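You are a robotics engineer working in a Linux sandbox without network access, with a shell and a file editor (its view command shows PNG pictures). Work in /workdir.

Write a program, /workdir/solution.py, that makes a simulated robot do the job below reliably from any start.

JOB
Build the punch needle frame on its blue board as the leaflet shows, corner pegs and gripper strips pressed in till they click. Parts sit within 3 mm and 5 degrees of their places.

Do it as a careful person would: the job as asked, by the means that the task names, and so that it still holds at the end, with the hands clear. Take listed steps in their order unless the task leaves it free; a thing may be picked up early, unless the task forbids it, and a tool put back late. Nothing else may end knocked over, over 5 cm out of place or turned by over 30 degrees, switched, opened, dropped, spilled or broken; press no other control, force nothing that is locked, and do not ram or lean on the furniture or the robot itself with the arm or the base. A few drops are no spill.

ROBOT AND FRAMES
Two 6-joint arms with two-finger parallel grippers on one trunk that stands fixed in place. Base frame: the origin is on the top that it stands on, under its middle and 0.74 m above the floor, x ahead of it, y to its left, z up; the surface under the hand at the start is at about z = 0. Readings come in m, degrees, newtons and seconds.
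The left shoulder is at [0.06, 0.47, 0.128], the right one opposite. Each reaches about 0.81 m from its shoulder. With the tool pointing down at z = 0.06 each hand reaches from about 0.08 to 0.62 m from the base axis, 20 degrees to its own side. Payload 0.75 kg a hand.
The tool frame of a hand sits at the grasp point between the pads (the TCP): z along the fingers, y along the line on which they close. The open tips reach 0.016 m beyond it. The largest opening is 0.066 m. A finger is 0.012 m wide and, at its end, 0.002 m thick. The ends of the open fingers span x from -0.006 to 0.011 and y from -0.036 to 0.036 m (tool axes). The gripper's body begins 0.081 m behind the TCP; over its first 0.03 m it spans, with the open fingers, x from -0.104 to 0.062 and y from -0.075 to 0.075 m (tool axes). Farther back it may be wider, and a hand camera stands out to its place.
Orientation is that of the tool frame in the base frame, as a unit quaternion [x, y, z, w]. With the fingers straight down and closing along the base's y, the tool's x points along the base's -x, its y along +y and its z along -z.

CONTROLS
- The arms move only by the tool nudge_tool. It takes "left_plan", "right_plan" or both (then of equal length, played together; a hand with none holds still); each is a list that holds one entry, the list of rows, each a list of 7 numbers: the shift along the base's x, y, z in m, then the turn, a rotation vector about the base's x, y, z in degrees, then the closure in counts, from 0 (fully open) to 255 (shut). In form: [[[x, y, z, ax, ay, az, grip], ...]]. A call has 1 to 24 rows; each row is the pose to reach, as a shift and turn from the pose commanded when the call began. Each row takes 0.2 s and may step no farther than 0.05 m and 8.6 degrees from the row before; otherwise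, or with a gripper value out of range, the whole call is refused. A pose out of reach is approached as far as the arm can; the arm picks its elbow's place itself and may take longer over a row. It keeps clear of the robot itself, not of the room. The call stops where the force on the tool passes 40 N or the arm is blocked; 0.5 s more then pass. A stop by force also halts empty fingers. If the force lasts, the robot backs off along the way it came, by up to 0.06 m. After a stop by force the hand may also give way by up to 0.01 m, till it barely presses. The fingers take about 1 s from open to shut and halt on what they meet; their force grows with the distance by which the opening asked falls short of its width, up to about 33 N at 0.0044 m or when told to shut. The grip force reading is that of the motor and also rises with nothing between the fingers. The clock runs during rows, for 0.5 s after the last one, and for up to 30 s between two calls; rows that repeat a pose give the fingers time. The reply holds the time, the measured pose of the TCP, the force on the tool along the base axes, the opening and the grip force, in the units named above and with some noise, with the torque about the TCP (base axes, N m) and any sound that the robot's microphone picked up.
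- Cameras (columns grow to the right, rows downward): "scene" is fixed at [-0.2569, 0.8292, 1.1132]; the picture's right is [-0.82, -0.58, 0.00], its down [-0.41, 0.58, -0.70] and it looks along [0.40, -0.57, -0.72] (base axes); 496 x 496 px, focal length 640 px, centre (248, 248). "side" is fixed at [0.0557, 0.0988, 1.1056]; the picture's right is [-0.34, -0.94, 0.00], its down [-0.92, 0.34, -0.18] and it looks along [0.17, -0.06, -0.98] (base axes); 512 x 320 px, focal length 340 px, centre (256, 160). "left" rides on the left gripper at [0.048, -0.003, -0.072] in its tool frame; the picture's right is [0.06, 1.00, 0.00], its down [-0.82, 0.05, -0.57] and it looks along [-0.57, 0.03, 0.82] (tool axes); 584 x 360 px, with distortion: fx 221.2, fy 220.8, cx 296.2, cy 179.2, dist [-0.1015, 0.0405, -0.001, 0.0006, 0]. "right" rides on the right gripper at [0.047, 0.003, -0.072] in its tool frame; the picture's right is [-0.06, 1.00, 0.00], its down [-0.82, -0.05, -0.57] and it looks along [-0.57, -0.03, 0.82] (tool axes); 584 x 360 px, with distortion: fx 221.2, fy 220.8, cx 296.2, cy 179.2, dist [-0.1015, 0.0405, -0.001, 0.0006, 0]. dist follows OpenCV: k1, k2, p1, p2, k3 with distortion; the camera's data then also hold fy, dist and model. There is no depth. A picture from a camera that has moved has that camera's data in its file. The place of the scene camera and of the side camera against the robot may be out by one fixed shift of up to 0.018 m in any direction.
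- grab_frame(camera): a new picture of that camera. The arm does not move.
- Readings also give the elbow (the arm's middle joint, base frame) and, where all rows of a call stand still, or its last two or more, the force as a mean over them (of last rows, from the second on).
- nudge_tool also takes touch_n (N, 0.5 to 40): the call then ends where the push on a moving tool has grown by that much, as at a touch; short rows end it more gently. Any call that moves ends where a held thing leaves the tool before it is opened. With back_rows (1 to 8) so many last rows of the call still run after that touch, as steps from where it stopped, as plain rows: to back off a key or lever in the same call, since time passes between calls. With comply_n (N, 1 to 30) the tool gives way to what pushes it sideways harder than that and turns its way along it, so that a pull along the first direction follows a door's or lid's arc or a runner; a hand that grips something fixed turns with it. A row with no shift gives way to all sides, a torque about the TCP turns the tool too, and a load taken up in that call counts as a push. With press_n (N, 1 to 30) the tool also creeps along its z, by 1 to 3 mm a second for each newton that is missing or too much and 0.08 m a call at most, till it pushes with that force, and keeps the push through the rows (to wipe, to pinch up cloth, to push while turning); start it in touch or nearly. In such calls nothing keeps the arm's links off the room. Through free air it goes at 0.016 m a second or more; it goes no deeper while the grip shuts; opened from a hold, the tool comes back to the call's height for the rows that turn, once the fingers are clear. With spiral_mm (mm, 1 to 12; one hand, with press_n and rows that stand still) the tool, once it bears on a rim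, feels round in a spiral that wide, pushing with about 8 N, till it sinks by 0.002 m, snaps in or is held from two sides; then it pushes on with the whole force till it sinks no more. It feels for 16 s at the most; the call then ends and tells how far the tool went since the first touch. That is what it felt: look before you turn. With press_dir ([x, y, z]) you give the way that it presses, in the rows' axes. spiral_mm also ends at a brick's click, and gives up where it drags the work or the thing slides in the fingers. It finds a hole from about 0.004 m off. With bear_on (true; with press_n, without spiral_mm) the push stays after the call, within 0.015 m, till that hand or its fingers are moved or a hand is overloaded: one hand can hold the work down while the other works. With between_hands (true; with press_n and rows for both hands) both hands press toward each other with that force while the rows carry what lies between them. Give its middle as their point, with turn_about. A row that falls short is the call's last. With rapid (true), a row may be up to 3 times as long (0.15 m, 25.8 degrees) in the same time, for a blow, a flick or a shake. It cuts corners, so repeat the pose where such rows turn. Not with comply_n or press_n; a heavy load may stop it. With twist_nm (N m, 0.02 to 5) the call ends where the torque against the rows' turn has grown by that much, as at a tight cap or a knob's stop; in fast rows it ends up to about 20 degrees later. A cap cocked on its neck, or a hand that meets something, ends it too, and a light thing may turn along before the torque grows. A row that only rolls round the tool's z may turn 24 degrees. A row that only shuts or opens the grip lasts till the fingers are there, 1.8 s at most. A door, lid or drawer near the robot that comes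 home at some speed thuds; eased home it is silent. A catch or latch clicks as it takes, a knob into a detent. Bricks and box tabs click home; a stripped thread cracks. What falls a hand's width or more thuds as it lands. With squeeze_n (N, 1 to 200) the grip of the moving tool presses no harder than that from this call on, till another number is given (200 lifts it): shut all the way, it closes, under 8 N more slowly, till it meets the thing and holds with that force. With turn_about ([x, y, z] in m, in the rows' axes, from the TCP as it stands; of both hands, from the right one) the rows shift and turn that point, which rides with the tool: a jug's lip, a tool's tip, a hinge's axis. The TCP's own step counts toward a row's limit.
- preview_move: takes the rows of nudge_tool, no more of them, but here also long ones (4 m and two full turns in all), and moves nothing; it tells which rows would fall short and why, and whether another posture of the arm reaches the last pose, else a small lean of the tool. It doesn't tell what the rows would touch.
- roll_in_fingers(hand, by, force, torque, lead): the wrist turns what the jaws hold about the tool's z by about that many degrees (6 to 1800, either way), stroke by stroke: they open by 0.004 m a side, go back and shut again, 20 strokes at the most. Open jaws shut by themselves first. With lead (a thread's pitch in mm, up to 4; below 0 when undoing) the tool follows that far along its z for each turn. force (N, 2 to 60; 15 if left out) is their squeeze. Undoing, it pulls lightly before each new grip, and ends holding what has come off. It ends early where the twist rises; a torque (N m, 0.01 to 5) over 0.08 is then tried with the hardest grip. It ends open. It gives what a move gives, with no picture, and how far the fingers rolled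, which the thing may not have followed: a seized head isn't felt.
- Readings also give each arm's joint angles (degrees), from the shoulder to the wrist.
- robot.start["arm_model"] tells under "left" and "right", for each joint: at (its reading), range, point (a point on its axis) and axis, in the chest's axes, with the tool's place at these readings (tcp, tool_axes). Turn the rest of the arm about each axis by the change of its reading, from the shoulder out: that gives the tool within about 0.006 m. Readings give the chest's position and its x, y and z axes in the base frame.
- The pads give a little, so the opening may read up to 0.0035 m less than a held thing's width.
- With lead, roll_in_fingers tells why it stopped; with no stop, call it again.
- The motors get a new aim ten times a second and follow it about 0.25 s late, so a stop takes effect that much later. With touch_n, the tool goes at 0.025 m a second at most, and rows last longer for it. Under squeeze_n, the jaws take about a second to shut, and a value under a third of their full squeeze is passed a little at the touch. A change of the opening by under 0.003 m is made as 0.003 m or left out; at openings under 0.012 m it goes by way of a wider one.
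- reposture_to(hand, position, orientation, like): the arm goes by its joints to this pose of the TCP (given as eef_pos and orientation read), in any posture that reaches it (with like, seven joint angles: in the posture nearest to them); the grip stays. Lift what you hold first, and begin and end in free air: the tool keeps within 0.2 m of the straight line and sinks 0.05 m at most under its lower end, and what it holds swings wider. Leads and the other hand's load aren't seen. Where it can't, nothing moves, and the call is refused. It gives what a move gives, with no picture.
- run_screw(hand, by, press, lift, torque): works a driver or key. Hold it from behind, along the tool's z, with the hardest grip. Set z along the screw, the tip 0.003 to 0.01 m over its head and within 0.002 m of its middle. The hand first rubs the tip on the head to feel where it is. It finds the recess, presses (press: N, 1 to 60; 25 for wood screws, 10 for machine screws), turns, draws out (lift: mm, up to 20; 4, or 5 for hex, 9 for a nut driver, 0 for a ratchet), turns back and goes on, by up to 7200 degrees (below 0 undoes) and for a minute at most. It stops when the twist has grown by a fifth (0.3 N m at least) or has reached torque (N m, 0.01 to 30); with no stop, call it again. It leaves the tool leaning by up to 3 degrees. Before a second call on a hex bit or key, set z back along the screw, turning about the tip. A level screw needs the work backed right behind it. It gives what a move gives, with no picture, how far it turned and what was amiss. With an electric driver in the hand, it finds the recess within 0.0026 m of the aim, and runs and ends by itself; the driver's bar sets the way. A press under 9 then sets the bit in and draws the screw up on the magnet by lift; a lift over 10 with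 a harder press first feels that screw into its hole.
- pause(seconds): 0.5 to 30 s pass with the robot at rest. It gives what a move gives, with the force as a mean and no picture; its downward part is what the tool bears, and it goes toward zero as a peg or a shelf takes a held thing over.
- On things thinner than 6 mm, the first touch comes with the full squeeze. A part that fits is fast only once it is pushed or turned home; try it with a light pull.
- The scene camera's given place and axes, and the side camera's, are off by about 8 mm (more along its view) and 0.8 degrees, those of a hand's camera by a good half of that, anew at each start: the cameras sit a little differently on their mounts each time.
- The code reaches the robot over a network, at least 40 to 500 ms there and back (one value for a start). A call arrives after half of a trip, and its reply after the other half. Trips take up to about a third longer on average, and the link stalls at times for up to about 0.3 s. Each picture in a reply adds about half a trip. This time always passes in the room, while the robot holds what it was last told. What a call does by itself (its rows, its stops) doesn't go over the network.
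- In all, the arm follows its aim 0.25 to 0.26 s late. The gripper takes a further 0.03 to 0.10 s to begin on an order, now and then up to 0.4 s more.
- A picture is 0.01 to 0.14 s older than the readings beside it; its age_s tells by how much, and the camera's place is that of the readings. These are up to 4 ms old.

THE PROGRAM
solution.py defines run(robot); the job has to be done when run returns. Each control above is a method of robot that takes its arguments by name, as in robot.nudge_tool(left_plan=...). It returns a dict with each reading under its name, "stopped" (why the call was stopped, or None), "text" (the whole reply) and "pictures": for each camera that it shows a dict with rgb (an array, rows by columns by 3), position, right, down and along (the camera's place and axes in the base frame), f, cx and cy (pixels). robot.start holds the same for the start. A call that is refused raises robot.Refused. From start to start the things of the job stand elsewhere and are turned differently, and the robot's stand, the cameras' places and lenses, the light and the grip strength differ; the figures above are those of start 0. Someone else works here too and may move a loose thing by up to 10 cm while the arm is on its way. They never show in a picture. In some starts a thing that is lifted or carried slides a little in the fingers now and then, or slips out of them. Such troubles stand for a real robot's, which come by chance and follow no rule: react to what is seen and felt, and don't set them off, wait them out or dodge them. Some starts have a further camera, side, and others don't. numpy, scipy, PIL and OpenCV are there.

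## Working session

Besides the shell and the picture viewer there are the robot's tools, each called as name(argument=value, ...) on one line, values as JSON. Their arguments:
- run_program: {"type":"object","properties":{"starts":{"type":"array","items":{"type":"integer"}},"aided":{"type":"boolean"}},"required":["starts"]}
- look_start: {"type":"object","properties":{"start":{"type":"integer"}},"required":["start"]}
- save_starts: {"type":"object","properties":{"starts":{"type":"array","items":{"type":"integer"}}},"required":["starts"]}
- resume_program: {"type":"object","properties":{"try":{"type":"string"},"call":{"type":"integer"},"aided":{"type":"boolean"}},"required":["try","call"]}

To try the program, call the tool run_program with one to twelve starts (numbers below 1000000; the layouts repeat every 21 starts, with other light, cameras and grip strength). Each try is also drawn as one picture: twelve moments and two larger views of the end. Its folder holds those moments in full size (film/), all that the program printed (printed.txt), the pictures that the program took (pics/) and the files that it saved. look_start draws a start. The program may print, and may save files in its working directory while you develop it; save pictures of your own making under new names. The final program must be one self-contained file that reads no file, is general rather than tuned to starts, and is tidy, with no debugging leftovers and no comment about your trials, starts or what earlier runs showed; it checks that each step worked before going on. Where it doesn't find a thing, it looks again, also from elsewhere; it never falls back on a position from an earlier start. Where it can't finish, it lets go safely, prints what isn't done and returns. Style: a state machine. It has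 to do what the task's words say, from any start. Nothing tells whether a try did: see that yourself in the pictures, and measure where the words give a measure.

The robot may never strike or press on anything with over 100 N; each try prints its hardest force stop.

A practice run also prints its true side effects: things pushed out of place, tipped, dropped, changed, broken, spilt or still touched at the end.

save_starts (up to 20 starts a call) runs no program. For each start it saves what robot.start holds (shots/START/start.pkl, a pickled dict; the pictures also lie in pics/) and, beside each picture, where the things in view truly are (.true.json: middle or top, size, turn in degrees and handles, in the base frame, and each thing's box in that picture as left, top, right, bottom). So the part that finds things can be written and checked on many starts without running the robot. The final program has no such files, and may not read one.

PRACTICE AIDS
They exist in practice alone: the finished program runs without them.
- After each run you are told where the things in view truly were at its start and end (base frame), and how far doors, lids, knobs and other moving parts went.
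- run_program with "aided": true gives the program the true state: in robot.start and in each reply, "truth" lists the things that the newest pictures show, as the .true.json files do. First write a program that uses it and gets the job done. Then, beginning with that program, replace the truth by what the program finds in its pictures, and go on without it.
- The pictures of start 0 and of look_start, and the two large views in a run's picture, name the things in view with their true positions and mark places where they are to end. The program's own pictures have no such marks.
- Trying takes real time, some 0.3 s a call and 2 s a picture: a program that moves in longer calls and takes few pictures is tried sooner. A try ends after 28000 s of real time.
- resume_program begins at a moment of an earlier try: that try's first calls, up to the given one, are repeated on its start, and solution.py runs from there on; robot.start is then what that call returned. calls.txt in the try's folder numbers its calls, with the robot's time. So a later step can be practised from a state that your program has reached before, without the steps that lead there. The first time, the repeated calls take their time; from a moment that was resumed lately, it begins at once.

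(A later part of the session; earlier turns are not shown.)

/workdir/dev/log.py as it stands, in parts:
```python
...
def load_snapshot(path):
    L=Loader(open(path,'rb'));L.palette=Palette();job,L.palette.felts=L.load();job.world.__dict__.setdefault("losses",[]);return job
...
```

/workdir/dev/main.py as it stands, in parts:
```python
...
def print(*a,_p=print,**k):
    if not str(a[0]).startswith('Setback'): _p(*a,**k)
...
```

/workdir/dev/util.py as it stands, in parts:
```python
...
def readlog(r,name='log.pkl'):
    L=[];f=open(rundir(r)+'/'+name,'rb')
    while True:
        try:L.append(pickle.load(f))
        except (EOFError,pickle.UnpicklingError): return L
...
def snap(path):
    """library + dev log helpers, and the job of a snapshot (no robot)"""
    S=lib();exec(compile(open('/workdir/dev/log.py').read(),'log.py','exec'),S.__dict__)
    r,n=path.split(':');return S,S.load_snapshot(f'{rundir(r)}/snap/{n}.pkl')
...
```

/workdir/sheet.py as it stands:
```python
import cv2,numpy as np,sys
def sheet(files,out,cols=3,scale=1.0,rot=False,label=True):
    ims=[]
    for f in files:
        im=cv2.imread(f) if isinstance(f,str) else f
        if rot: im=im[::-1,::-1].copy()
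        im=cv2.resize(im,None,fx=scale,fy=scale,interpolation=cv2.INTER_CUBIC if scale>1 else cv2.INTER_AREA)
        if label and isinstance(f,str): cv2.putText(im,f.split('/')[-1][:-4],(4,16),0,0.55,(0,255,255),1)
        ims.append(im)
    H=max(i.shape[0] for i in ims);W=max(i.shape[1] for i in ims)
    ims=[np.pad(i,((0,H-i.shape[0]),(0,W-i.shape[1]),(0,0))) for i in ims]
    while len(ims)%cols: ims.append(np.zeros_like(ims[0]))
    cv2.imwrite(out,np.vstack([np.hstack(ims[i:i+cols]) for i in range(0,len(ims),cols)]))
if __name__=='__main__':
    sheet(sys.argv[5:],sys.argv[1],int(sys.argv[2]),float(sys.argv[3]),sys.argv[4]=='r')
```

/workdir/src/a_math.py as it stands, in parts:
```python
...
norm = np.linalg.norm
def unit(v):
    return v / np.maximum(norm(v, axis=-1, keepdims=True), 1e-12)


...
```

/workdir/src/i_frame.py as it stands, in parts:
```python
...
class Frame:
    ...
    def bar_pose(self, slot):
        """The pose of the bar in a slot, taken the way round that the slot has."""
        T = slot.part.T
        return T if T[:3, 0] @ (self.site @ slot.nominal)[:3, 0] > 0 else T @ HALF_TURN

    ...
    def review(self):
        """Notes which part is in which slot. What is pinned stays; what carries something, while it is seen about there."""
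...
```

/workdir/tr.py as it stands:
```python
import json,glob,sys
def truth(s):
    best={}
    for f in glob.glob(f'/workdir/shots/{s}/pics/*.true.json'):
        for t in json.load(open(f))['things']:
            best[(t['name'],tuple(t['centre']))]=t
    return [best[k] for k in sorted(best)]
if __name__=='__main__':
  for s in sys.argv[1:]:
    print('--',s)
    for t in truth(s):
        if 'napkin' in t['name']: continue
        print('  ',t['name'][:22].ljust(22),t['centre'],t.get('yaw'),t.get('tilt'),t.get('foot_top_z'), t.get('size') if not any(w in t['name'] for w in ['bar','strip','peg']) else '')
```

run_program(starts=[170,171,172,173,174,175,176,177,178,179,180,181], aided=true)

```text
start 170: the program ran to its end; ended at 1434 s after 995 calls; force stops 0; side effects: none; picture: runs/045_start170/film.png
truly, at the start (base frame, m): long frame bar middle [0.232, 0.342, 0.02], turned 97.0 degrees; short frame bar middle [0.307, 0.385, 0.02], turned -90.0 degrees; short frame bar middle [0.415, 0.41, 0.02], turned 101.0 degrees; long gripper strip middle [0.162, -0.315, 0.014], turned 176.0 degrees; long gripper strip middle [0.176, -0.151, 0.015], turned -35.0 degrees; short gripper strip middle [0.333, -0.14, 0.015], turned -90.0 degrees; short gripper strip middle [0.456, -0.175, 0.015], turned -123.0 degrees; corner peg middle [0.199, -0.254, 0.017], turned -164.0 degrees; corner peg middle [0.137, -0.221, 0.009], turned 145.0 degrees; corner peg middle [0.381, -0.313, 0.017], turned 9.0 degrees; corner peg middle [0.31, -0.311, 0.017], turned 167.0 degrees; long frame bar middle [0.33, 0.082, 0.02], turned 76.0 degrees; frame kit board middle [0.317, 0.105, 0.016], turned -90.0 degrees; frame leaflet middle [0.605, 0.114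, 0.133], turned -89.0 degrees; cream napkin middle [0.327, -0.442, 0.022], its own corners [[0.408, -0.372, 0.001], [0.369, -0.493, 0.001], [0.342, -0.557, 0.001], [0.297, -0.387, 0.045]], 24% lying open
truly, at the end (base frame, m): long frame bar middle [0.215, 0.141, 0.02], turned 90.0 degrees; short frame bar middle [0.294, 0.241, 0.02], turned 0.0 degrees; short frame bar middle [0.295, 0.041, 0.02], turned 180.0 degrees; long gripper strip middle [0.375, 0.141, 0.035], turned 90.0 degrees; long gripper strip middle [0.215, 0.141, 0.035], turned 90.0 degrees; short gripper strip middle [0.294, 0.241, 0.035], turned 0.0 degrees; short gripper strip middle [0.295, 0.041, 0.035], turned 180.0 degrees; corner peg middle [0.214, 0.241, 0.029], turned 119.0 degrees; corner peg middle [0.374, 0.241, 0.029], turned 90.0 degrees; corner peg middle [0.215, 0.041, 0.029], turned -119.0 degrees; corner peg middle [0.375, 0.041, 0.029], turned -71.0 degrees; long frame bar middle [0.375, 0.141, 0.02], turned 90.0 degrees; cream napkin middle [0.327, -0.442, 0.022], its own corners [[0.408, -0.372, 0.001], [0.369, -0.493, 0.001], [0.342, -0.557, 0.001], [0.296, -0.387, 0.046]], 24% lying open; yellow t-shirt middle [0.286, 0.68, 0.032], its own corners (two of the hem, then the upper outer ends) [[0.29, 0.601, 0.001], [0.282, 0.673, 0.001], [0.384, 0.729, 0.001], [0.209, 0.625, 0.001]], the middle of its top edge [0.308, 0.764, 0.005], 20% lying open; frame kit board middle [0.317, 0.105, 0.016], turned -90.0 degrees
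The frame is built.

start 171: the program ran to its end; ended at 1630 s after 1045 calls; force stops 0; side effects: none; picture: runs/045_start171/film.png
truly, at the start (base frame, m): long frame bar middle [0.217, 0.239, 0.02], turned -91.0 degrees; short frame bar middle [0.307, 0.285, 0.02], turned -90.0 degrees; short frame bar middle [0.38, 0.312, 0.02], turned -78.0 degrees; long gripper strip middle [0.171, -0.265, 0.015], turned -10.0 degrees; long gripper strip middle [0.275, -0.24, 0.015], turned -90.0 degrees; short gripper strip middle [0.325, -0.3, 0.015], turned 96.0 degrees; short gripper strip middle [0.372, -0.24, 0.015], turned -89.0 degrees; corner peg middle [0.248, -0.345, 0.017], turned 143.0 degrees; corner peg middle [0.181, -0.343, 0.017], turned 93.0 degrees; corner peg middle [0.37, -0.34, 0.017], turned 142.0 degrees; corner peg middle [0.413, -0.333, 0.017], turned 71.0 degrees; long frame bar middle [0.361, 0.038, 0.02], turned -115.0 degrees; frame kit board middle [0.317, 0.005, 0.016], turned -90.0 degrees; frame leaflet middle [0.603, -0.047, 0.133], turned -95.0 degrees; cream napkin middle [0.327, -0.542, 0.022], its own corners [[0.408, -0.472, 0.001], [0.369, -0.593, 0.001], [0.342, -0.657, 0.001], [0.297, -0.487, 0.045]], 24% lying open
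truly, at the end (base frame, m): long frame bar middle [0.214, 0.173, 0.02], turned -89.0 degrees; short frame bar middle [0.292, 0.275, 0.02], turned 1.0 degrees; short frame bar middle [0.297, 0.075, 0.02], turned 1.0 degrees; long gripper strip middle [0.214, 0.173, 0.035], turned 91.0 degrees; long gripper strip middle [0.374, 0.177, 0.035], turned -89.0 degrees; short gripper strip middle [0.292, 0.275, 0.035], turned 1.0 degrees; short gripper strip middle [0.297, 0.075, 0.035], turned -179.0 degrees; corner peg middle [0.377, 0.077, 0.029], turned -30.0 degrees; corner peg middle [0.217, 0.074, 0.029], turned -142.0 degrees; corner peg middle [0.212, 0.273, 0.029], turned 93.0 degrees; corner peg middle [0.372, 0.277, 0.029], turned 61.0 degrees; long frame bar middle [0.374, 0.177, 0.02], turned -89.0 degrees; cream napkin middle [0.327, -0.542, 0.022], its own corners [[0.408, -0.472, 0.001], [0.369, -0.593, 0.001], [0.342, -0.657, 0.001], [0.297, -0.487, 0.045]], 24% lying open; yellow t-shirt middle [0.286, 0.58, 0.032], its own corners (two of the hem, then the upper outer ends) [[0.29, 0.501, 0.001], [0.282, 0.573, 0.001], [0.384, 0.629, 0.001], [0.209, 0.525, 0.001]], the middle of its top edge [0.308, 0.664, 0.005], 20% lying open; frame kit board middle [0.317, 0.005, 0.016], turned -90.0 degrees
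The frame is built.

start 172: the program ran to its end; ended at 1516 s after 955 calls; force stops 0; side effects: none; picture: runs/045_start172/film.png
truly, at the start (base frame, m): long frame bar middle [0.232, 0.445, 0.02], turned -90.0 degrees; short frame bar middle [0.307, 0.435, 0.02], turned -90.0 degrees; short frame bar middle [0.437, 0.507, 0.02], turned 96.0 degrees; long gripper strip middle [0.015, -0.168, 0.007], turned -64.0 degrees; long gripper strip middle [0.275, -0.09, 0.015], turned -90.0 degrees; short gripper strip middle [0.279, 0.057, 0.015], turned 24.0 degrees; short gripper strip middle [0.43, -0.136, 0.015], turned 47.0 degrees; corner peg middle [0.144, -0.058, 0.009], turned 164.0 degrees; corner peg middle [0.224, -0.198, 0.017], turned 23.0 degrees; corner peg middle [0.41, -0.29, 0.009], turned -94.0 degrees; corner peg middle [0.333, -0.179, 0.017], turned 100.0 degrees; long frame bar middle [0.319, 0.205, 0.02], turned 149.0 degrees; frame kit board middle [0.317, 0.155, 0.016], turned -90.0 degrees; frame leaflet middle [0.593, 0.143, 0.133], turned -89.0 degrees; cream napkin middle [0.327, -0.392, 0.022], its own corners [[0.408, -0.322, 0.001], [0.369, -0.443, 0.001], [0.342, -0.507, 0.001], [0.296, -0.337, 0.046]], 24% lying open
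truly, at the end (base frame, m): long frame bar middle [0.216, 0.166, 0.02], turned -89.0 degrees; short frame bar middle [0.297, 0.068, 0.02], turned 1.0 degrees; short frame bar middle [0.295, 0.268, 0.02], turned -179.0 degrees; long gripper strip middle [0.216, 0.166, 0.035], turned -89.0 degrees; long gripper strip middle [0.376, 0.17, 0.035], turned -89.0 degrees; short gripper strip middle [0.295, 0.268, 0.035], turned 1.0 degrees; short gripper strip middle [0.297, 0.068, 0.035], turned 1.0 degrees; corner peg middle [0.377, 0.07, 0.029], turned 123.0 degrees; corner peg middle [0.215, 0.266, 0.029], turned 67.0 degrees; corner peg middle [0.375, 0.27, 0.03], turned -29.0 degrees; corner peg middle [0.217, 0.066, 0.029], turned -156.0 degrees; long frame bar middle [0.376, 0.17, 0.02], turned 91.0 degrees; cream napkin middle [0.327, -0.392, 0.022], its own corners [[0.408, -0.322, 0.001], [0.369, -0.443, 0.001], [0.342, -0.507, 0.001], [0.297, -0.337, 0.046]], 24% lying open; yellow t-shirt middle [0.286, 0.73, 0.032], its own corners (two of the hem, then the upper outer ends) [[0.29, 0.651, 0.001], [0.282, 0.723, 0.001], [0.384, 0.779, 0.001], [0.209, 0.675, 0.001]], the middle of its top edge [0.308, 0.814, 0.005], 20% lying open; frame kit board middle [0.317, 0.155, 0.016], turned -90.0 degrees; frame leaflet middle [0.593, 0.143, 0.133], turned -89.0 degrees
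The frame is built.

start 173: the program ran to its end; ended at 1521 s after 1014 calls; force stops 0; side effects: none; picture: runs/045_start173/film.png
truly, at the start (base frame, m): long frame bar middle [0.125, 0.29, 0.018], turned -1.0 degrees; short frame bar middle [0.307, 0.335, 0.02], turned -90.0 degrees; short frame bar middle [0.382, 0.335, 0.02], turned -90.0 degrees; long gripper strip middle [0.165, -0.277, 0.014], turned -175.0 degrees; long gripper strip middle [0.275, -0.19, 0.015], turned -90.0 degrees; short gripper strip middle [0.281, -0.032, 0.015], turned -163.0 degrees; short gripper strip middle [0.434, -0.283, 0.015], turned 159.0 degrees; corner peg middle [0.154, -0.328, 0.009], turned -67.0 degrees; corner peg middle [0.213, -0.207, 0.017], turned 149.0 degrees; corner peg middle [0.332, -0.282, 0.017], turned -165.0 degrees; corner peg middle [0.38, -0.235, 0.017], turned -118.0 degrees; long frame bar middle [0.308, 0.125, 0.02], turned -165.0 degrees; frame kit board middle [0.317, 0.055, 0.016], turned -90.0 degrees; frame leaflet middle [0.605, 0.019, 0.133], turned -84.0 degrees; cream napkin middle [0.327, -0.492, 0.022], its own corners [[0.408, -0.422, 0.001], [0.369, -0.543, 0.001], [0.342, -0.607, 0.001], [0.297, -0.437, 0.045]], 24% lying open
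truly, at the end (base frame, m): long frame bar middle [0.217, 0.17, 0.02], turned 90.0 degrees; short frame bar middle [0.296, 0.271, 0.02], turned 1.0 degrees; short frame bar middle [0.297, 0.071, 0.02], turned 1.0 degrees; long gripper strip middle [0.376, 0.173, 0.035], turned 90.0 degrees; long gripper strip middle [0.217, 0.17, 0.035], turned -90.0 degrees; short gripper strip middle [0.296, 0.271, 0.035], turned -179.0 degrees; short gripper strip middle [0.297, 0.071, 0.035], turned -179.0 degrees; corner peg middle [0.217, 0.07, 0.029], turned -149.0 degrees; corner peg middle [0.216, 0.27, 0.029], turned 87.0 degrees; corner peg middle [0.376, 0.273, 0.029], turned 32.0 degrees; corner peg middle [0.377, 0.073, 0.029], turned -56.0 degrees; long frame bar middle [0.376, 0.173, 0.02], turned -90.0 degrees; cream napkin middle [0.327, -0.492, 0.022], its own corners [[0.408, -0.422, 0.001], [0.369, -0.543, 0.001], [0.342, -0.607, 0.001], [0.297, -0.437, 0.045]], 24% lying open; yellow t-shirt middle [0.286, 0.63, 0.032], its own corners (two of the hem, then the upper outer ends) [[0.29, 0.551, 0.001], [0.282, 0.623, 0.001], [0.384, 0.679, 0.001], [0.209, 0.575, 0.001]], the middle of its top edge [0.308, 0.714, 0.005], 20% lying open; frame kit board middle [0.317, 0.055, 0.016], turned -90.0 degrees
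The frame is built.

start 174: the program ran to its end; ended at 1478 s after 986 calls; force stops 0; side effects: none; picture: runs/045_start174/film.png
truly, at the start (base frame, m): long frame bar middle [0.232, 0.395, 0.02], turned -90.0 degrees; short frame bar middle [0.307, 0.385, 0.02], turned -90.0 degrees; short frame bar middle [0.413, 0.461, 0.02], turned -54.0 degrees; long gripper strip middle [0.187, -0.167, 0.015], turned 71.0 degrees; long gripper strip middle [0.275, -0.14, 0.015], turned -90.0 degrees; short gripper strip middle [0.333, -0.14, 0.015], turned -90.0 degrees; short gripper strip middle [0.473, -0.276, 0.007], turned -88.0 degrees; corner peg middle [0.124, -0.202, 0.009], turned 117.0 degrees; corner peg middle [0.144, -0.326, 0.009], turned -105.0 degrees; corner peg middle [0.423, -0.175, 0.017], turned 179.0 degrees; corner peg middle [0.313, -0.224, 0.017], turned 102.0 degrees; long frame bar middle [0.311, 0.103, 0.02], turned 148.0 degrees; frame kit board middle [0.317, 0.105, 0.016], turned -90.0 degrees; frame leaflet middle [0.613, 0.112, 0.133], turned -95.0 degrees; cream napkin middle [0.327, -0.442, 0.022], its own corners [[0.408, -0.372, 0.001], [0.369, -0.493, 0.001], [0.342, -0.557, 0.001], [0.297, -0.387, 0.045]], 24% lying open
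truly, at the end (base frame, m): long frame bar middle [0.218, 0.138, 0.02], turned -90.0 degrees; short frame bar middle [0.298, 0.238, 0.02], turned 0.0 degrees; short frame bar middle [0.299, 0.038, 0.02], turned 0.0 degrees; long gripper strip middle [0.379, 0.138, 0.035], turned 90.0 degrees; long gripper strip middle [0.218, 0.138, 0.035], turned -90.0 degrees; short gripper strip middle [0.299, 0.038, 0.035], turned -180.0 degrees; short gripper strip middle [0.298, 0.238, 0.035], turned 0.0 degrees; corner peg middle [0.218, 0.238, 0.029], turned 177.0 degrees; corner peg middle [0.379, 0.038, 0.029], turned -31.0 degrees; corner peg middle [0.378, 0.238, 0.029], turned 32.0 degrees; corner peg middle [0.219, 0.038, 0.03], turned -148.0 degrees; long frame bar middle [0.379, 0.138, 0.02], turned 90.0 degrees; cream napkin middle [0.327, -0.442, 0.022], its own corners [[0.408, -0.372, 0.001], [0.369, -0.493, 0.001], [0.342, -0.557, 0.001], [0.297, -0.387, 0.045]], 24% lying open; yellow t-shirt middle [0.286, 0.68, 0.032], its own corners (two of the hem, then the upper outer ends) [[0.29, 0.601, 0.001], [0.282, 0.673, 0.001], [0.384, 0.729, 0.001], [0.209, 0.625, 0.001]], the middle of its top edge [0.308, 0.764, 0.005], 20% lying open; frame kit board middle [0.317, 0.105, 0.016], turned -90.0 degrees
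The frame is built.

start 175: the program ran to its end; ended at 1390 s after 907 calls; force stops 0; side effects: none; picture: runs/045_start175/film.png
truly, at the start (base frame, m): long frame bar middle [0.214, 0.342, 0.02], turned 89.0 degrees; short frame bar middle [0.307, 0.385, 0.02], turned -90.0 degrees; short frame bar middle [0.407, 0.427, 0.02], turned 111.0 degrees; long gripper strip middle [0.236, -0.13, 0.015], turned -60.0 degrees; long gripper strip middle [0.051, -0.272, 0.007], turned -113.0 degrees; short gripper strip middle [0.321, -0.128, 0.015], turned -103.0 degrees; short gripper strip middle [0.403, -0.117, 0.015], turned 113.0 degrees; corner peg middle [0.192, -0.246, 0.017], turned -117.0 degrees; corner peg middle [0.235, -0.313, 0.017], turned -33.0 degrees; corner peg middle [0.392, -0.246, 0.017], turned 61.0 degrees; corner peg middle [0.435, -0.329, 0.011], turned -135.0 degrees; long frame bar middle [0.312, 0.098, 0.02], turned 32.0 degrees; frame kit board middle [0.317, 0.105, 0.016], turned -90.0 degrees; frame leaflet middle [0.596, 0.08, 0.133], turned -90.0 degrees; cream napkin middle [0.327, -0.442, 0.022], its own corners [[0.408, -0.372, 0.001], [0.369, -0.493, 0.001], [0.342, -0.557, 0.001], [0.297, -0.387, 0.045]], 24% lying open
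truly, at the end (base frame, m): long frame bar middle [0.217, 0.143, 0.02], turned -90.0 degrees; short frame bar middle [0.296, 0.242, 0.02], turned 0.0 degrees; short frame bar middle [0.297, 0.042, 0.02], turned 180.0 degrees; long gripper strip middle [0.217, 0.143, 0.035], turned -89.0 degrees; long gripper strip middle [0.377, 0.142, 0.035], turned 90.0 degrees; short gripper strip middle [0.296, 0.242, 0.035], turned 0.0 degrees; short gripper strip middle [0.297, 0.042, 0.035], turned 0.0 degrees; corner peg middle [0.216, 0.243, 0.029], turned 166.0 degrees; corner peg middle [0.376, 0.242, 0.029], turned 63.0 degrees; corner peg middle [0.217, 0.043, 0.029], turned -121.0 degrees; corner peg middle [0.377, 0.042, 0.029], turned -11.0 degrees; long frame bar middle [0.377, 0.142, 0.02], turned 90.0 degrees; cream napkin middle [0.327, -0.442, 0.022], its own corners [[0.408, -0.372, 0.001], [0.369, -0.493, 0.001], [0.342, -0.557, 0.001], [0.297, -0.387, 0.045]], 24% lying open; yellow t-shirt middle [0.286, 0.68, 0.032], its own corners (two of the hem, then the upper outer ends) [[0.29, 0.601, 0.001], [0.282, 0.673, 0.001], [0.384, 0.729, 0.001], [0.209, 0.625, 0.001]], the middle of its top edge [0.308, 0.764, 0.005], 20% lying open; frame kit board middle [0.319, 0.108, 0.016], turned -90.0 degrees
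The frame is built.

start 176: the program ran to its end; ended at 1970 s after 1192 calls; force stops 0; side effects: none; picture: runs/045_start176/film.png
truly, at the start (base frame, m): long frame bar middle [0.216, 0.348, 0.02], turned -86.0 degrees; short frame bar middle [0.307, 0.385, 0.02], turned -90.0 degrees; short frame bar middle [0.465, 0.411, 0.02], turned -16.0 degrees; long gripper strip middle [0.16, -0.242, 0.014], turned -145.0 degrees; long gripper strip middle [0.281, -0.19, 0.015], turned 64.0 degrees; short gripper strip middle [0.239, 0.026, 0.015], turned -149.0 degrees; short gripper strip middle [0.4, -0.167, 0.015], turned 137.0 degrees; corner peg middle [0.123, -0.155, 0.009], turned -124.0 degrees; corner peg middle [0.132, -0.319, 0.009], turned -26.0 degrees; corner peg middle [0.429, -0.265, 0.017], turned 92.0 degrees; corner peg middle [0.452, -0.35, 0.009], turned -87.0 degrees; long frame bar middle [0.435, 0.075, 0.02], turned -87.0 degrees; frame kit board middle [0.317, 0.105, 0.016], turned -90.0 degrees; frame leaflet middle [0.602, 0.057, 0.133], turned -94.0 degrees; cream napkin middle [0.327, -0.442, 0.022], its own corners [[0.408, -0.372, 0.001], [0.369, -0.493, 0.001], [0.342, -0.557, 0.001], [0.297, -0.387, 0.045]], 24% lying open
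truly, at the end (base frame, m): long frame bar middle [0.216, 0.137, 0.02], turned 90.0 degrees; short frame bar middle [0.297, 0.237, 0.02], turned 0.0 degrees; short frame bar middle [0.296, 0.037, 0.02], turned 0.0 degrees; long gripper strip middle [0.216, 0.137, 0.035], turned 90.0 degrees; long gripper strip middle [0.376, 0.137, 0.035], turned -90.0 degrees; short gripper strip middle [0.297, 0.237, 0.035], turned -180.0 degrees; short gripper strip middle [0.296, 0.037, 0.035], turned 0.0 degrees; corner peg middle [0.376, 0.237, 0.029], turned 29.0 degrees; corner peg middle [0.375, 0.037, 0.029], turned -30.0 degrees; corner peg middle [0.215, 0.037, 0.029], turned -119.0 degrees; corner peg middle [0.217, 0.237, 0.029], turned 30.0 degrees; long frame bar middle [0.376, 0.137, 0.02], turned -90.0 degrees; cream napkin middle [0.327, -0.442, 0.022], its own corners [[0.408, -0.372, 0.001], [0.369, -0.493, 0.001], [0.342, -0.557, 0.001], [0.297, -0.387, 0.045]], 24% lying open; yellow t-shirt middle [0.286, 0.68, 0.032], its own corners (two of the hem, then the upper outer ends) [[0.29, 0.601, 0.001], [0.282, 0.673, 0.001], [0.384, 0.729, 0.001], [0.209, 0.625, 0.001]], the middle of its top edge [0.308, 0.764, 0.005], 20% lying open; frame kit board middle [0.317, 0.105, 0.016], turned -90.0 degrees
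The frame is built.

start 177: the program ran to its end; ended at 1680 s after 1040 calls; force stops 0; side effects: none; picture: runs/045_start177/film.png
truly, at the start (base frame, m): long frame bar middle [0.195, 0.379, 0.02], turned -100.0 degrees; short frame bar middle [0.307, 0.385, 0.02], turned -90.0 degrees; short frame bar middle [0.382, 0.385, 0.02], turned -90.0 degrees; long gripper strip middle [0.177, -0.134, 0.015], turned -141.0 degrees; long gripper strip middle [0.275, -0.14, 0.015], turned -90.0 degrees; short gripper strip middle [0.096, 0.024, 0.007], turned 117.0 degrees; short gripper strip middle [0.416, -0.123, 0.015], turned -51.0 degrees; corner peg middle [0.215, -0.225, 0.017], turned 97.0 degrees; corner peg middle [0.146, -0.29, 0.009], turned -49.0 degrees; corner peg middle [0.317, -0.225, 0.017], turned -120.0 degrees; corner peg middle [0.435, -0.257, 0.017], turned -135.0 degrees; long frame bar middle [0.401, 0.094, 0.02], turned 100.0 degrees; frame kit board middle [0.317, 0.105, 0.016], turned -90.0 degrees; frame leaflet middle [0.611, 0.11, 0.133], turned -97.0 degrees; cream napkin middle [0.327, -0.442, 0.022], its own corners [[0.408, -0.372, 0.001], [0.369, -0.493, 0.001], [0.342, -0.557, 0.001], [0.297, -0.387, 0.045]], 24% lying open
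truly, at the end (base frame, m): long frame bar middle [0.379, 0.132, 0.02], turned -89.0 degrees; short frame bar middle [0.299, 0.03, 0.02], turned 1.0 degrees; short frame bar middle [0.298, 0.23, 0.02], turned 1.0 degrees; long gripper strip middle [0.219, 0.129, 0.035], turned -90.0 degrees; long gripper strip middle [0.379, 0.132, 0.035], turned -89.0 degrees; short gripper strip middle [0.298, 0.23, 0.035], turned 1.0 degrees; short gripper strip middle [0.299, 0.03, 0.035], turned -179.0 degrees; corner peg middle [0.219, 0.029, 0.029], turned -123.0 degrees; corner peg middle [0.378, 0.232, 0.029], turned 60.0 degrees; corner peg middle [0.379, 0.032, 0.029], turned -63.0 degrees; corner peg middle [0.218, 0.229, 0.029], turned 147.0 degrees; long frame bar middle [0.219, 0.129, 0.02], turned -90.0 degrees; cream napkin middle [0.327, -0.442, 0.022], its own corners [[0.408, -0.372, 0.001], [0.369, -0.493, 0.001], [0.342, -0.557, 0.001], [0.297, -0.387, 0.045]], 24% lying open; yellow t-shirt middle [0.286, 0.68, 0.032], its own corners (two of the hem, then the upper outer ends) [[0.29, 0.601, 0.001], [0.282, 0.673, 0.001], [0.384, 0.729, 0.001], [0.209, 0.625, 0.001]], the middle of its top edge [0.308, 0.764, 0.005], 20% lying open; frame kit board middle [0.317, 0.105, 0.016], turned -90.0 degrees
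The frame is built.

start 178: the program ran to its end; ended at 1524 s after 917 calls; force stops 0; side effects: none; picture: runs/045_start178/film.png
truly, at the start (base frame, m): long frame bar middle [0.232, 0.295, 0.02], turned -90.0 degrees; short frame bar middle [0.307, 0.285, 0.02], turned -90.0 degrees; short frame bar middle [0.446, 0.308, 0.02], turned -177.0 degrees; long gripper strip middle [0.168, -0.217, 0.015], turned 1.0 degrees; long gripper strip middle [0.275, -0.24, 0.015], turned -90.0 degrees; short gripper strip middle [0.254, -0.077, 0.015], turned 7.0 degrees; short gripper strip middle [0.421, -0.279, 0.015], turned -173.0 degrees; corner peg middle [0.237, -0.252, 0.017], turned -97.0 degrees; corner peg middle [0.138, -0.266, 0.009], turned 28.0 degrees; corner peg middle [0.452, -0.331, 0.017], turned -172.0 degrees; corner peg middle [0.355, -0.338, 0.017], turned -161.0 degrees; long frame bar middle [0.433, 0.099, 0.02], turned 90.0 degrees; frame kit board middle [0.317, 0.005, 0.016], turned -90.0 degrees; frame leaflet middle [0.591, -0.024, 0.133], turned -92.0 degrees; cream napkin middle [0.327, -0.542, 0.022], its own corners [[0.408, -0.472, 0.001], [0.369, -0.593, 0.001], [0.342, -0.657, 0.001], [0.297, -0.487, 0.045]], 24% lying open
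truly, at the end (base frame, m): long frame bar middle [0.219, 0.147, 0.02], turned -90.0 degrees; short frame bar middle [0.3, 0.246, 0.02], turned -1.0 degrees; short frame bar middle [0.298, 0.046, 0.02], turned -1.0 degrees; long gripper strip middle [0.219, 0.147, 0.035], turned 90.0 degrees; long gripper strip middle [0.379, 0.145, 0.035], turned -91.0 degrees; short gripper strip middle [0.3, 0.246, 0.035], turned -1.0 degrees; short gripper strip middle [0.298, 0.046, 0.035], turned 179.0 degrees; corner peg middle [0.379, 0.245, 0.029], turned 56.0 degrees; corner peg middle [0.218, 0.047, 0.029], turned -121.0 degrees; corner peg middle [0.219, 0.247, 0.029], turned 92.0 degrees; corner peg middle [0.378, 0.045, 0.029], turned -36.0 degrees; long frame bar middle [0.379, 0.145, 0.02], turned 90.0 degrees; cream napkin middle [0.327, -0.542, 0.022], its own corners [[0.408, -0.472, 0.001], [0.369, -0.593, 0.001], [0.342, -0.657, 0.001], [0.297, -0.487, 0.045]], 24% lying open; yellow t-shirt middle [0.286, 0.58, 0.032], its own corners (two of the hem, then the upper outer ends) [[0.29, 0.501, 0.001], [0.282, 0.573, 0.001], [0.384, 0.629, 0.001], [0.209, 0.525, 0.001]], the middle of its top edge [0.308, 0.664, 0.005], 20% lying open; frame kit board middle [0.317, 0.005, 0.016], turned -90.0 degrees
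The frame is built.

start 179: the program ran to its end; ended at 1574 s after 967 calls; force stops 0; side effects: none; picture: runs/045_start179/film.png
truly, at the start (base frame, m): long frame bar middle [0.232, 0.395, 0.02], turned -90.0 degrees; short frame bar middle [0.307, 0.385, 0.02], turned -90.0 degrees; short frame bar middle [0.411, 0.418, 0.02], turned -77.0 degrees; long gripper strip middle [0.091, -0.276, 0.007], turned -88.0 degrees; long gripper strip middle [0.254, -0.145, 0.015], turned -91.0 degrees; short gripper strip middle [0.142, -0.094, 0.011], turned 57.0 degrees; short gripper strip middle [0.455, -0.204, 0.015], turned -160.0 degrees; corner peg middle [0.194, -0.347, 0.009], turned -14.0 degrees; corner peg middle [0.281, -0.325, 0.017], turned 52.0 degrees; corner peg middle [0.476, -0.172, 0.009], turned -17.0 degrees; corner peg middle [0.301, -0.242, 0.017], turned 13.0 degrees; long frame bar middle [0.376, 0.044, 0.02], turned -84.0 degrees; frame kit board middle [0.317, 0.105, 0.016], turned -90.0 degrees; frame leaflet middle [0.605, 0.113, 0.133], turned -89.0 degrees; cream napkin middle [0.327, -0.442, 0.022], its own corners [[0.408, -0.372, 0.001], [0.369, -0.493, 0.001], [0.342, -0.557, 0.001], [0.297, -0.387, 0.045]], 24% lying open
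truly, at the end (base frame, m): long frame bar middle [0.218, 0.136, 0.02], turned -90.0 degrees; short frame bar middle [0.298, 0.237, 0.02], turned 0.0 degrees; short frame bar middle [0.298, 0.036, 0.02], turned 0.0 degrees; long gripper strip middle [0.378, 0.136, 0.035], turned 90.0 degrees; long gripper strip middle [0.218, 0.136, 0.035], turned -90.0 degrees; short gripper strip middle [0.298, 0.237, 0.035], turned 0.0 degrees; short gripper strip middle [0.298, 0.036, 0.035], turned -180.0 degrees; corner peg middle [0.217, 0.236, 0.029], turned 121.0 degrees; corner peg middle [0.378, 0.236, 0.029], turned 56.0 degrees; corner peg middle [0.378, 0.036, 0.029], turned 100.0 degrees; corner peg middle [0.218, 0.036, 0.029], turned -124.0 degrees; long frame bar middle [0.378, 0.136, 0.02], turned -90.0 degrees; cream napkin middle [0.327, -0.442, 0.022], its own corners [[0.408, -0.372, 0.001], [0.369, -0.493, 0.001], [0.342, -0.557, 0.001], [0.297, -0.387, 0.045]], 24% lying open; yellow t-shirt middle [0.286, 0.68, 0.032], its own corners (two of the hem, then the upper outer ends) [[0.29, 0.601, 0.001], [0.282, 0.673, 0.001], [0.384, 0.729, 0.001], [0.209, 0.625, 0.001]], the middle of its top edge [0.308, 0.764, 0.005], 20% lying open; frame kit board middle [0.317, 0.105, 0.016], turned -90.0 degrees; frame leaflet middle [0.605, 0.113, 0.133], turned -89.0 degrees
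The frame is built.

start 180: the program ran to its end; ended at 1624 s after 986 calls; force stops 0; side effects: none; picture: runs/045_start180/film.png
truly, at the start (base frame, m): long frame bar middle [0.117, 0.325, 0.018], turned -170.0 degrees; short frame bar middle [0.308, 0.333, 0.02], turned -102.0 degrees; short frame bar middle [0.382, 0.385, 0.02], turned -90.0 degrees; long gripper strip middle [0.217, -0.14, 0.015], turned -90.0 degrees; long gripper strip middle [0.103, -0.209, 0.007], turned -109.0 degrees; short gripper strip middle [0.293, -0.115, 0.015], turned 164.0 degrees; short gripper strip middle [0.454, -0.149, 0.015], turned 177.0 degrees; corner peg middle [0.2, -0.352, 0.009], turned -64.0 degrees; corner peg middle [0.258, -0.195, 0.017], turned -20.0 degrees; corner peg middle [0.439, -0.205, 0.017], turned -124.0 degrees; corner peg middle [0.354, -0.328, 0.012], turned -99.0 degrees; long frame bar middle [0.347, 0.061, 0.02], turned 99.0 degrees; frame kit board middle [0.317, 0.105, 0.016], turned -90.0 degrees; frame leaflet middle [0.584, 0.116, 0.133], turned -93.0 degrees; cream napkin middle [0.327, -0.442, 0.022], its own corners [[0.408, -0.372, 0.001], [0.369, -0.493, 0.001], [0.342, -0.557, 0.001], [0.297, -0.387, 0.045]], 24% lying open
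truly, at the end (base frame, m): long frame bar middle [0.377, 0.134, 0.02], turned -89.0 degrees; short frame bar middle [0.296, 0.233, 0.02], turned 1.0 degrees; short frame bar middle [0.299, 0.034, 0.02], turned 0.0 degrees; long gripper strip middle [0.217, 0.133, 0.035], turned -89.0 degrees; long gripper strip middle [0.377, 0.134, 0.035], turned -89.0 degrees; short gripper strip middle [0.299, 0.034, 0.035], turned 0.0 degrees; short gripper strip middle [0.296, 0.233, 0.035], turned 1.0 degrees; corner peg middle [0.216, 0.233, 0.029], turned 148.0 degrees; corner peg middle [0.219, 0.033, 0.029], turned -146.0 degrees; corner peg middle [0.375, 0.234, 0.029], turned 34.0 degrees; corner peg middle [0.379, 0.034, 0.029], turned -61.0 degrees; long frame bar middle [0.217, 0.133, 0.02], turned 91.0 degrees; cream napkin middle [0.327, -0.442, 0.022], its own corners [[0.408, -0.372, 0.001], [0.369, -0.493, 0.001], [0.342, -0.557, 0.001], [0.297, -0.387, 0.045]], 24% lying open; yellow t-shirt middle [0.286, 0.68, 0.032], its own corners (two of the hem, then the upper outer ends) [[0.29, 0.601, 0.001], [0.282, 0.673, 0.001], [0.384, 0.729, 0.001], [0.209, 0.625, 0.001]], the middle of its top edge [0.308, 0.764, 0.005], 20% lying open; frame kit board middle [0.317, 0.105, 0.016], turned -90.0 degrees; frame leaflet middle [0.584, 0.116, 0.133], turned -93.0 degrees
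The frame is built.

start 181: the program ran to its end; ended at 1451 s after 1014 calls; force stops 0; side effects: none; picture: runs/045_start181/film.png
truly, at the start (base frame, m): long frame bar middle [0.2, 0.34, 0.02], turned -105.0 degrees; short frame bar middle [0.307, 0.285, 0.02], turned -90.0 degrees; short frame bar middle [0.398, 0.311, 0.02], turned 64.0 degrees; long gripper strip middle [0.217, -0.24, 0.015], turned -90.0 degrees; long gripper strip middle [0.275, -0.24, 0.015], turned -90.0 degrees; short gripper strip middle [0.341, -0.254, 0.015], turned -80.0 degrees; short gripper strip middle [0.452, -0.265, 0.015], turned -166.0 degrees; corner peg middle [0.145, -0.243, 0.009], turned 37.0 degrees; corner peg middle [0.181, -0.249, 0.017], turned -94.0 degrees; corner peg middle [0.347, -0.429, 0.011], turned -123.0 degrees; corner peg middle [0.407, -0.427, 0.017], turned -124.0 degrees; long frame bar middle [0.331, 0.034, 0.02], turned -130.0 degrees; frame kit board middle [0.317, 0.005, 0.016], turned -90.0 degrees; frame leaflet middle [0.595, 0.021, 0.133], turned -91.0 degrees
truly, at the end (base frame, m): long frame bar middle [0.216, 0.164, 0.02], turned 91.0 degrees; short frame bar middle [0.294, 0.266, 0.02], turned 1.0 degrees; short frame bar middle [0.298, 0.066, 0.02], turned -179.0 degrees; long gripper strip middle [0.216, 0.164, 0.035], turned -89.0 degrees; long gripper strip middle [0.376, 0.167, 0.035], turned -89.0 degrees; short gripper strip middle [0.294, 0.266, 0.035], turned -179.0 degrees; short gripper strip middle [0.298, 0.066, 0.035], turned -179.0 degrees; corner peg middle [0.374, 0.267, 0.029], turned 30.0 degrees; corner peg middle [0.378, 0.067, 0.029], turned -54.0 degrees; corner peg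 middle [0.214, 0.264, 0.029], turned -151.0 degrees; corner peg middle [0.218, 0.064, 0.029], turned -123.0 degrees; long frame bar middle [0.376, 0.167, 0.02], turned -89.0 degrees; cream napkin middle [0.327, -0.542, 0.022], its own corners [[0.408, -0.472, 0.001], [0.369, -0.593, 0.001], [0.342, -0.657, 0.001], [0.297, -0.487, 0.045]], 24% lying open; yellow t-shirt middle [0.286, 0.58, 0.032], its own corners (two of the hem, then the upper outer ends) [[0.29, 0.501, 0.001], [0.282, 0.573, 0.001], [0.384, 0.629, 0.001], [0.209, 0.525, 0.001]], the middle of its top edge [0.308, 0.664, 0.005], 20% lying open; frame kit board middle [0.317, 0.005, 0.016], turned -90.0 degrees
The frame is built.
```

```bash
cd /workdir/dev; export OMP_NUM_THREADS=1; python3 s.py 045; du -sh ../runs; df -h /workdir | tail -1
```

```text
045_start170 L2 |52:1L F |94:2L F |151:3L F vv nudges2 |223:4L F vv nudges3 |294:12R H F v + |368:9R H F v + |444:11R H F v + |524:10R H F v + |609:5R |621:5R F v - presss8 + |696:6R F v - presss9 + |778:7R F vvv - presss11 + |896:8L F v - presss10 + I END 995 cpu38
045_start171 L3 |52:2L F |101:3L S |126:1L F adjusts1 |219:3L F vv nudges3 |286:4L F vv nudges2 |356:9R H F v + |438:10R H F v + |507:11R H F v + |577:12R H F v + |665:5R F v - presss8 + |745:6R S |775:6L F v - presss9 + |853:7R F v - presss11 + |929:8R S |955:8L F v - presss10 + I END 1045 cpu39
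045_start172 L4 |52:2L F |102:7L S |132:1L F |173:3L F vv nudges2 |243:4L F vv nudges3 |314:9R H F v + |387:10R H F v + |457:11R H F v + |534:12R H F v + |619:5L F v - presss9 + |696:6R F v - presss8 + |776:7L F v - presss10 + |845:8R F vv - presss11 + I END 955 cpu39
045_start173 L5 |52:2L S |81:1L F |127:3L 
     <130 the short bar is not where it was> checkp3 shovep3 checkp3 |167:2L F |219:4L F vv nudges2 |294:3L F vv nudges3 |365:10R H F v + |436:11R H F v + |510:9R H F v + |581:12R H F v + |661:5R F v - presss8 + |732:6R S |759:6L F v - presss9 + |842:8L F v - presss10 + |909:7R F vv - presss11 + I END 1014 cpu51
045_start174 L6 |52:2L F |107:1L F |156:3L F vv nudges3 |221:4L F vv nudges2 |285:9R H F vvvv + |394:11R H F v + |479:12R H F v + |551:10R H F v + |638:5R F v - presss8 + |705:6L F v - presss9 + |792:8R F v - presss11 + |859:7R H F v - presss10 + I END 986 cpu40
045_start175 L7 |52:2L F |106:1L F |156:3L F vv nudges3 |222:4L F vv nudges2 |295:10R H F v + |371:11R H F v + |440:12R H F v + |520:9R H F vv + |615:6L F v + |665:5R F v - presss9 + |744:7R F v - presss11 + |818:8L F v - presss10 + I END 907 cpu38
045_start176 L8 |52:1L F |95:8L S |124:2L 
     <139 the long bar slipped out of the left hand> searchp2 |149:2L F |193:4L F vv nudges2 |259:3L F vv nudges3 |333:10R H F v + |402:11R H F v + |479:9R S |508:9R H F vvvvv + |645:12R S |671:12R H F v + |758:5R F v - presss8 - |843:5L F v - presss9 + |929:6R F v - presss8 + |1015:8L F v - presss10 + |1092:7R F v - presss11 + I END 1192 cpu54
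045_start177 L9 |52:2L F |105:1L 
     <116 the left arm didn't get there: out of reach> |120:1L F |176:3L F vv nudges2 |246:4L F vv nudges3 |323:10R H F v + |396:12R H F v + |475:9R H F v + |558:11R H F v + |641:5R |654:5R F v - presss8 + |736:6L F v - presss9 + |822:7R F v - presss11 + |898:8L F v - |952:8L F v - presss10 + I END 1040 cpu41
045_start178 L10 |52:1L F |102:2L F |158:3L checkp1 F vv nudges3 |234:4L F vv nudges2 |299:10R H F v + |377:12R H F v + |448:9R H F v + |524:11R H F v + |609:5R F v - presss8 + |682:6R F v - presss9 + |757:7R F v - presss11 + |833:8L F v - presss10 + I END 917 cpu39
045_start179 L11 |52:1L 
     <57 the long bar is not where it was> checkp1 |67:1L F |123:2L F |167:3L F vv nudges3 |234:4L F vv nudges2 |299:10R H F v + |370:9R H F v + |445:12R H F v + |516:11R S |546:11R H F v + |619:6R F v - presss8 + |696:5R S |724:5L F v - presss9 + |807:8L F v - presss10 + |873:7R F v - presss11 + I END 967 cpu49
045_start180 L12 |52:2L F |96:1L F adjusts1 |186:3L F vv nudges3 |250:4L F vv nudges2 |316:10R H F vv + |402:11R H F v + |482:12R H F v + |554:9R H F v + |638:5R F v - presss8 + |704:6L F v - presss9 + |791:7R F v - presss11 + |860:8R S |891:8L F v - presss10 + I END 986 cpu39
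045_start181 L13 |52:1L F |101:3L S |131:2L F |176:3L F vv nudges3 |243:4L F vv nudges2 |316:12R H F v + |390:11R H F v + |463:9R H F v + |544:10R H F v + |630:5R F v - presss8 + |701:6R S |727:6L F v - presss9 + |815:7R F v - presss11 + |888:8R S |915:8L F v - presss10 + I END 1014 cpu39
6.2G	../runs
/dev/vda        252G  8.2G   73G  11% /
```

```bash
cd /workdir/dev; export OMP_NUM_THREADS=1; cat > t52.py <<'E'
"""t52.py RUN..: the frame's shear (second long bar along, mm) at each choose, and by the truth at the end"""
from util import *
import re
def true_shear(T):
    P=np.array([t['centre'][:2] for t in T if t['name']=='corner peg']);L=np.array([t['centre'][:2] for t in T if t['name'] in('long frame bar','long gripper strip')]);Sx=np.array([t['centre'][:2] for t in T if t['name'] in('short frame bar','short gripper strip')])
    A=np.vstack([P,L,Sx]);c=A.mean(0);N=np.sign(np.round((A-c)/.1))*(.08,.1)
    M=np.linalg.lstsq(np.c_[N,np.ones(len(N))],A,rcond=None)[0]
    return M[0]@M[1]/np.linalg.norm(M[0])/np.linalg.norm(M[1])*160
for d in sorted(x for p in sys.argv[1:] for x in glob.glob(f'/workdir/runs/{p}*')):
    o=[];prev=None;ns=sorted(int(f[:-4]) for f in os.listdir(d+'/snap'));names={}
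    for l in open(d+'/notes.txt'):
        w=l.split()
        if len(w)>2 and w[1] in('FIT','NUDGE','ADJUST','PRESS'): names[int(w[0])]=w[1][0]+w[2][1:]
    S=None
    for a,b in zip(ns,ns[1:]+[None]):
        if (a in names and b) or b is None:
            if S is None: S,job=snap(f'{d}:{b or a}')
            else: job=S.load_snapshot(f'{d}/snap/{b or a}.pkl')
            f=job.frame;f.review()
            if f.longs[0].part and f.longs[1].part:
                A,B=f.bar_pose(f.longs[0]),f.bar_pose(f.longs[1]);v=S.unit(A[:3,0]+B[:3,0])@(B-A)[:3,3]*1e3
                if prev is None or abs(v-prev)>.35 or b is None: o.append(f'{names.get(a,"end")}:{v:.1f}');prev=v
    last={}
    for n,name,kw,x in readlog(d):
        if x.get('truth') and sum(t['name'] in('corner peg','long frame bar','short frame bar','long gripper strip','short gripper strip') for t in x['truth'])==12: last=x['truth']
    print(d[-12:],' '.join(o),'| true %.1f'%true_shear(last) if last else '',flush=True)
E
python3 t52.py 040 044 045
```

```text
040_start142 F1:0.2 F2:-1.0 F3:0.3 F7:0.7 end:0.9 | true 11.4
040_start146 F0:-0.6 F3:-0.3 F2:0.2 N2:0.7 F7:1.1 F5:1.6 F4:0.5 F8:-0.3 F10:0.3 P11:0.9 end:0.9 | true 0.8
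040_start147 F1:-0.7 F3:-0.3 F2:-0.8 N2:-0.3 F4:-1.0 F8:2.2 P9:1.3 F11:-0.1 P10:0.4 end:0.7 | true -0.0
040_start148 F1:-1.2 F2:-1.7 N2:-1.1 F3:-0.5 F6:-0.9 F5:-1.4 F8:-1.9 P9:-2.5 F10:-1.9 P10:-1.5 F11:0.2 end:0.3 | true -0.0
040_start149 F1:1.4 F2:0.2 F6:-0.5 F5:-1.9 F4:-2.5 F7:-0.9 F8:0.2 F9:1.0 F11:0.2 F10:-0.3 end:-0.3 | true -0.0
040_start150 F1:-0.1 F6:0.8 F4:1.8 F8:2.4 F9:3.4 P9:1.8 F11:0.6 P11:0.2 F10:-0.6 end:-0.4 | true 0.2
040_start151 F0:-0.5 N2:0.8 F5:1.8 F9:1.4 P9:1.0 F8:1.5 F10:0.4 end:0.3 | true 0.8
040_start152 F1:0.3 F3:-0.6 F5:-0.1 F4:-1.1 F8:-2.4 end:-2.7 | true -22.6
040_start153 F0:-0.1 F2:-0.5 N2:0.0 F3:0.4 N3:0.0 F4:-1.3 P9:-2.0 P11:-1.2 F10:-2.1 end:-2.2 | true -2.2
040_start154 F0:0.3 F3:1.1 N3:0.8 F2:-0.1 N2:-0.5 F4:0.1 F9:-0.7 F8:-0.3 F8:0.6 F11:1.3 end:1.5 | true 1.4
040_start155 F0:-0.5 N2:0.5 F3:0.2 F6:-0.2 F7:-0.9 F4:0.6 F8:2.0 P9:1.2 F10:0.7 end:0.9 | true 0.2
040_start156 F1:0.5 F3:-0.8 F5:-1.3 F4:-2.2 F7:-1.8 F9:-2.1 F11:-1.6 P11:-1.2 end:-1.2 | true -1.4
044_start159 F1:0.9 F2:-0.4 N2:-0.0 F3:-0.5 N3:-1.0 F7:-0.4 F4:0.8 F8:1.9 F10:1.5 end:1.5 | true 1.6
044_start160 F1:-0.2 F2:-0.7 F5:-0.1 F4:-1.3 F8:-2.8 F11:-0.5 end:-0.4 | true -0.8
044_start161 F1:-0.2 N2:0.4 F6:-0.0 F5:-1.2 F7:-0.8 F8:-2.2 F11:-2.7 P10:-2.3 end:-2.3 | true -2.2
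044_start162 F0:-0.7 F2:0.2 F5:1.5 F4:1.1 P7:2.1 F11:1.7 F10:1.2 end:1.5 | true 1.8
044_start163 F1:0.7 F2:-0.6 N2:-1.4 F3:-0.8 F7:-0.4 F6:0.4 F4:1.2 P9:0.8 end:0.7 | true 0.4
044_start164 F0:0.1 N2:0.7 F7:0.3 F9:-0.6 F8:0.1 P10:-0.3 F11:0.3 end:0.4 | true 1.0
044_start165 F0:-0.6 F2:-1.0 N2:-0.3 F7:-1.7 F4:-2.3 F9:-1.5 F11:-0.9 F10:0.2 F11:0.6 end:0.6 | true 1.6
044_start166 F1:0.6 F3:-1.1 F2:-0.7 N2:-0.1 F7:-1.4 F4:-2.3 P10:-2.7 F11:-1.4 end:-1.4 | true -0.8
044_start167 F1:-0.4 F3:-1.0 F2:-0.4 N2:-0.1 F5:0.5 F8:1.0 end:1.2 | true 2.1
044_start168 F1:1.1 F3:0.2 F2:-0.6 N2:-0.1 F4:-1.2 F7:0.5 F8:1.2 F9:2.2 F11:1.8 F10:1.2 end:1.2 | true 2.6
044_start169 F0:-0.8 F3:-0.1 F4:-0.8 F7:-0.3 F8:1.7 F9:2.5 F11:3.1 end:3.0 | true 3.2
044_start184 F1:0.3 F2:-0.6 F3:0.3 F5:1.0 F4:-0.3 F8:-1.7 F9:-1.1 F10:-0.7 F11:0.2 end:0.0 | true 0.4
045_start170 F1:-0.8 F2:-1.3 N2:-0.4 F6:-0.9 F4:-2.3 F8:-0.4 F11:0.1 F10:-0.8 end:-1.0 | true -0.8
045_start171 F1:-0.8 A1:0.4 F2:-0.3 F5:0.7 F6:1.7 F4:2.3 F9:1.8 F10:0.8 end:0.7 | true -0.3
045_start172 F0:0.4 N3:-0.1 F6:1.2 F4:-0.2 P9:-0.7 F8:0.4 F10:0.8 end:1.1 | true 2.4
045_start173 F1:-0.5 F2:-1.1 F3:0.3 N3:-0.1 F7:0.8 F6:2.3 F8:2.7 F9:1.5 F10:2.3 end:2.2 | true 2.2
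045_start174 F0:-0.6 F3:-1.2 F2:0.2 N2:0.5 F5:-0.5 F4:-1.2 F8:-0.2 F9:0.3 P10:-0.2 end:-0.2 | true -0.8
045_start175 F0:-0.4 F3:0.0 F5:-1.8 F4:-3.0 F7:-2.0 F10:-2.4 end:-2.4 | true -1.8
045_start176 F0:-0.7 F2:0.6 F3:-0.1 F5:0.3 F8:1.0 F8:0.6 F10:1.0 end:1.3 | true 1.0
045_start177 F1:-0.1 F3:-0.8 F5:-1.2 F4:-1.6 F7:-0.6 F8:0.5 F11:1.1 F10:0.3 end:0.6 | true 2.2
045_start178 F1:0.2 F2:-0.9 N2:-0.4 F4:0.0 F7:0.7 F8:-0.3 P9:-0.8 F10:-1.2 end:-1.2 | true -0.8
045_start179 F0:-0.0 F6:0.4 F4:-0.3 F10:-1.0 F11:-0.3 end:-0.3 | true -0.2
045_start180 F1:-0.8 A1:0.5 F3:-0.2 N2:0.5 F4:-0.2 F7:-0.7 F11:-1.1 end:-1.2 | true -1.6
045_start181 F1:0.1 F2:-0.6 N2:0.0 F6:0.6 P9:0.2 F10:-0.4 end:-0.5 | true -0.2
```

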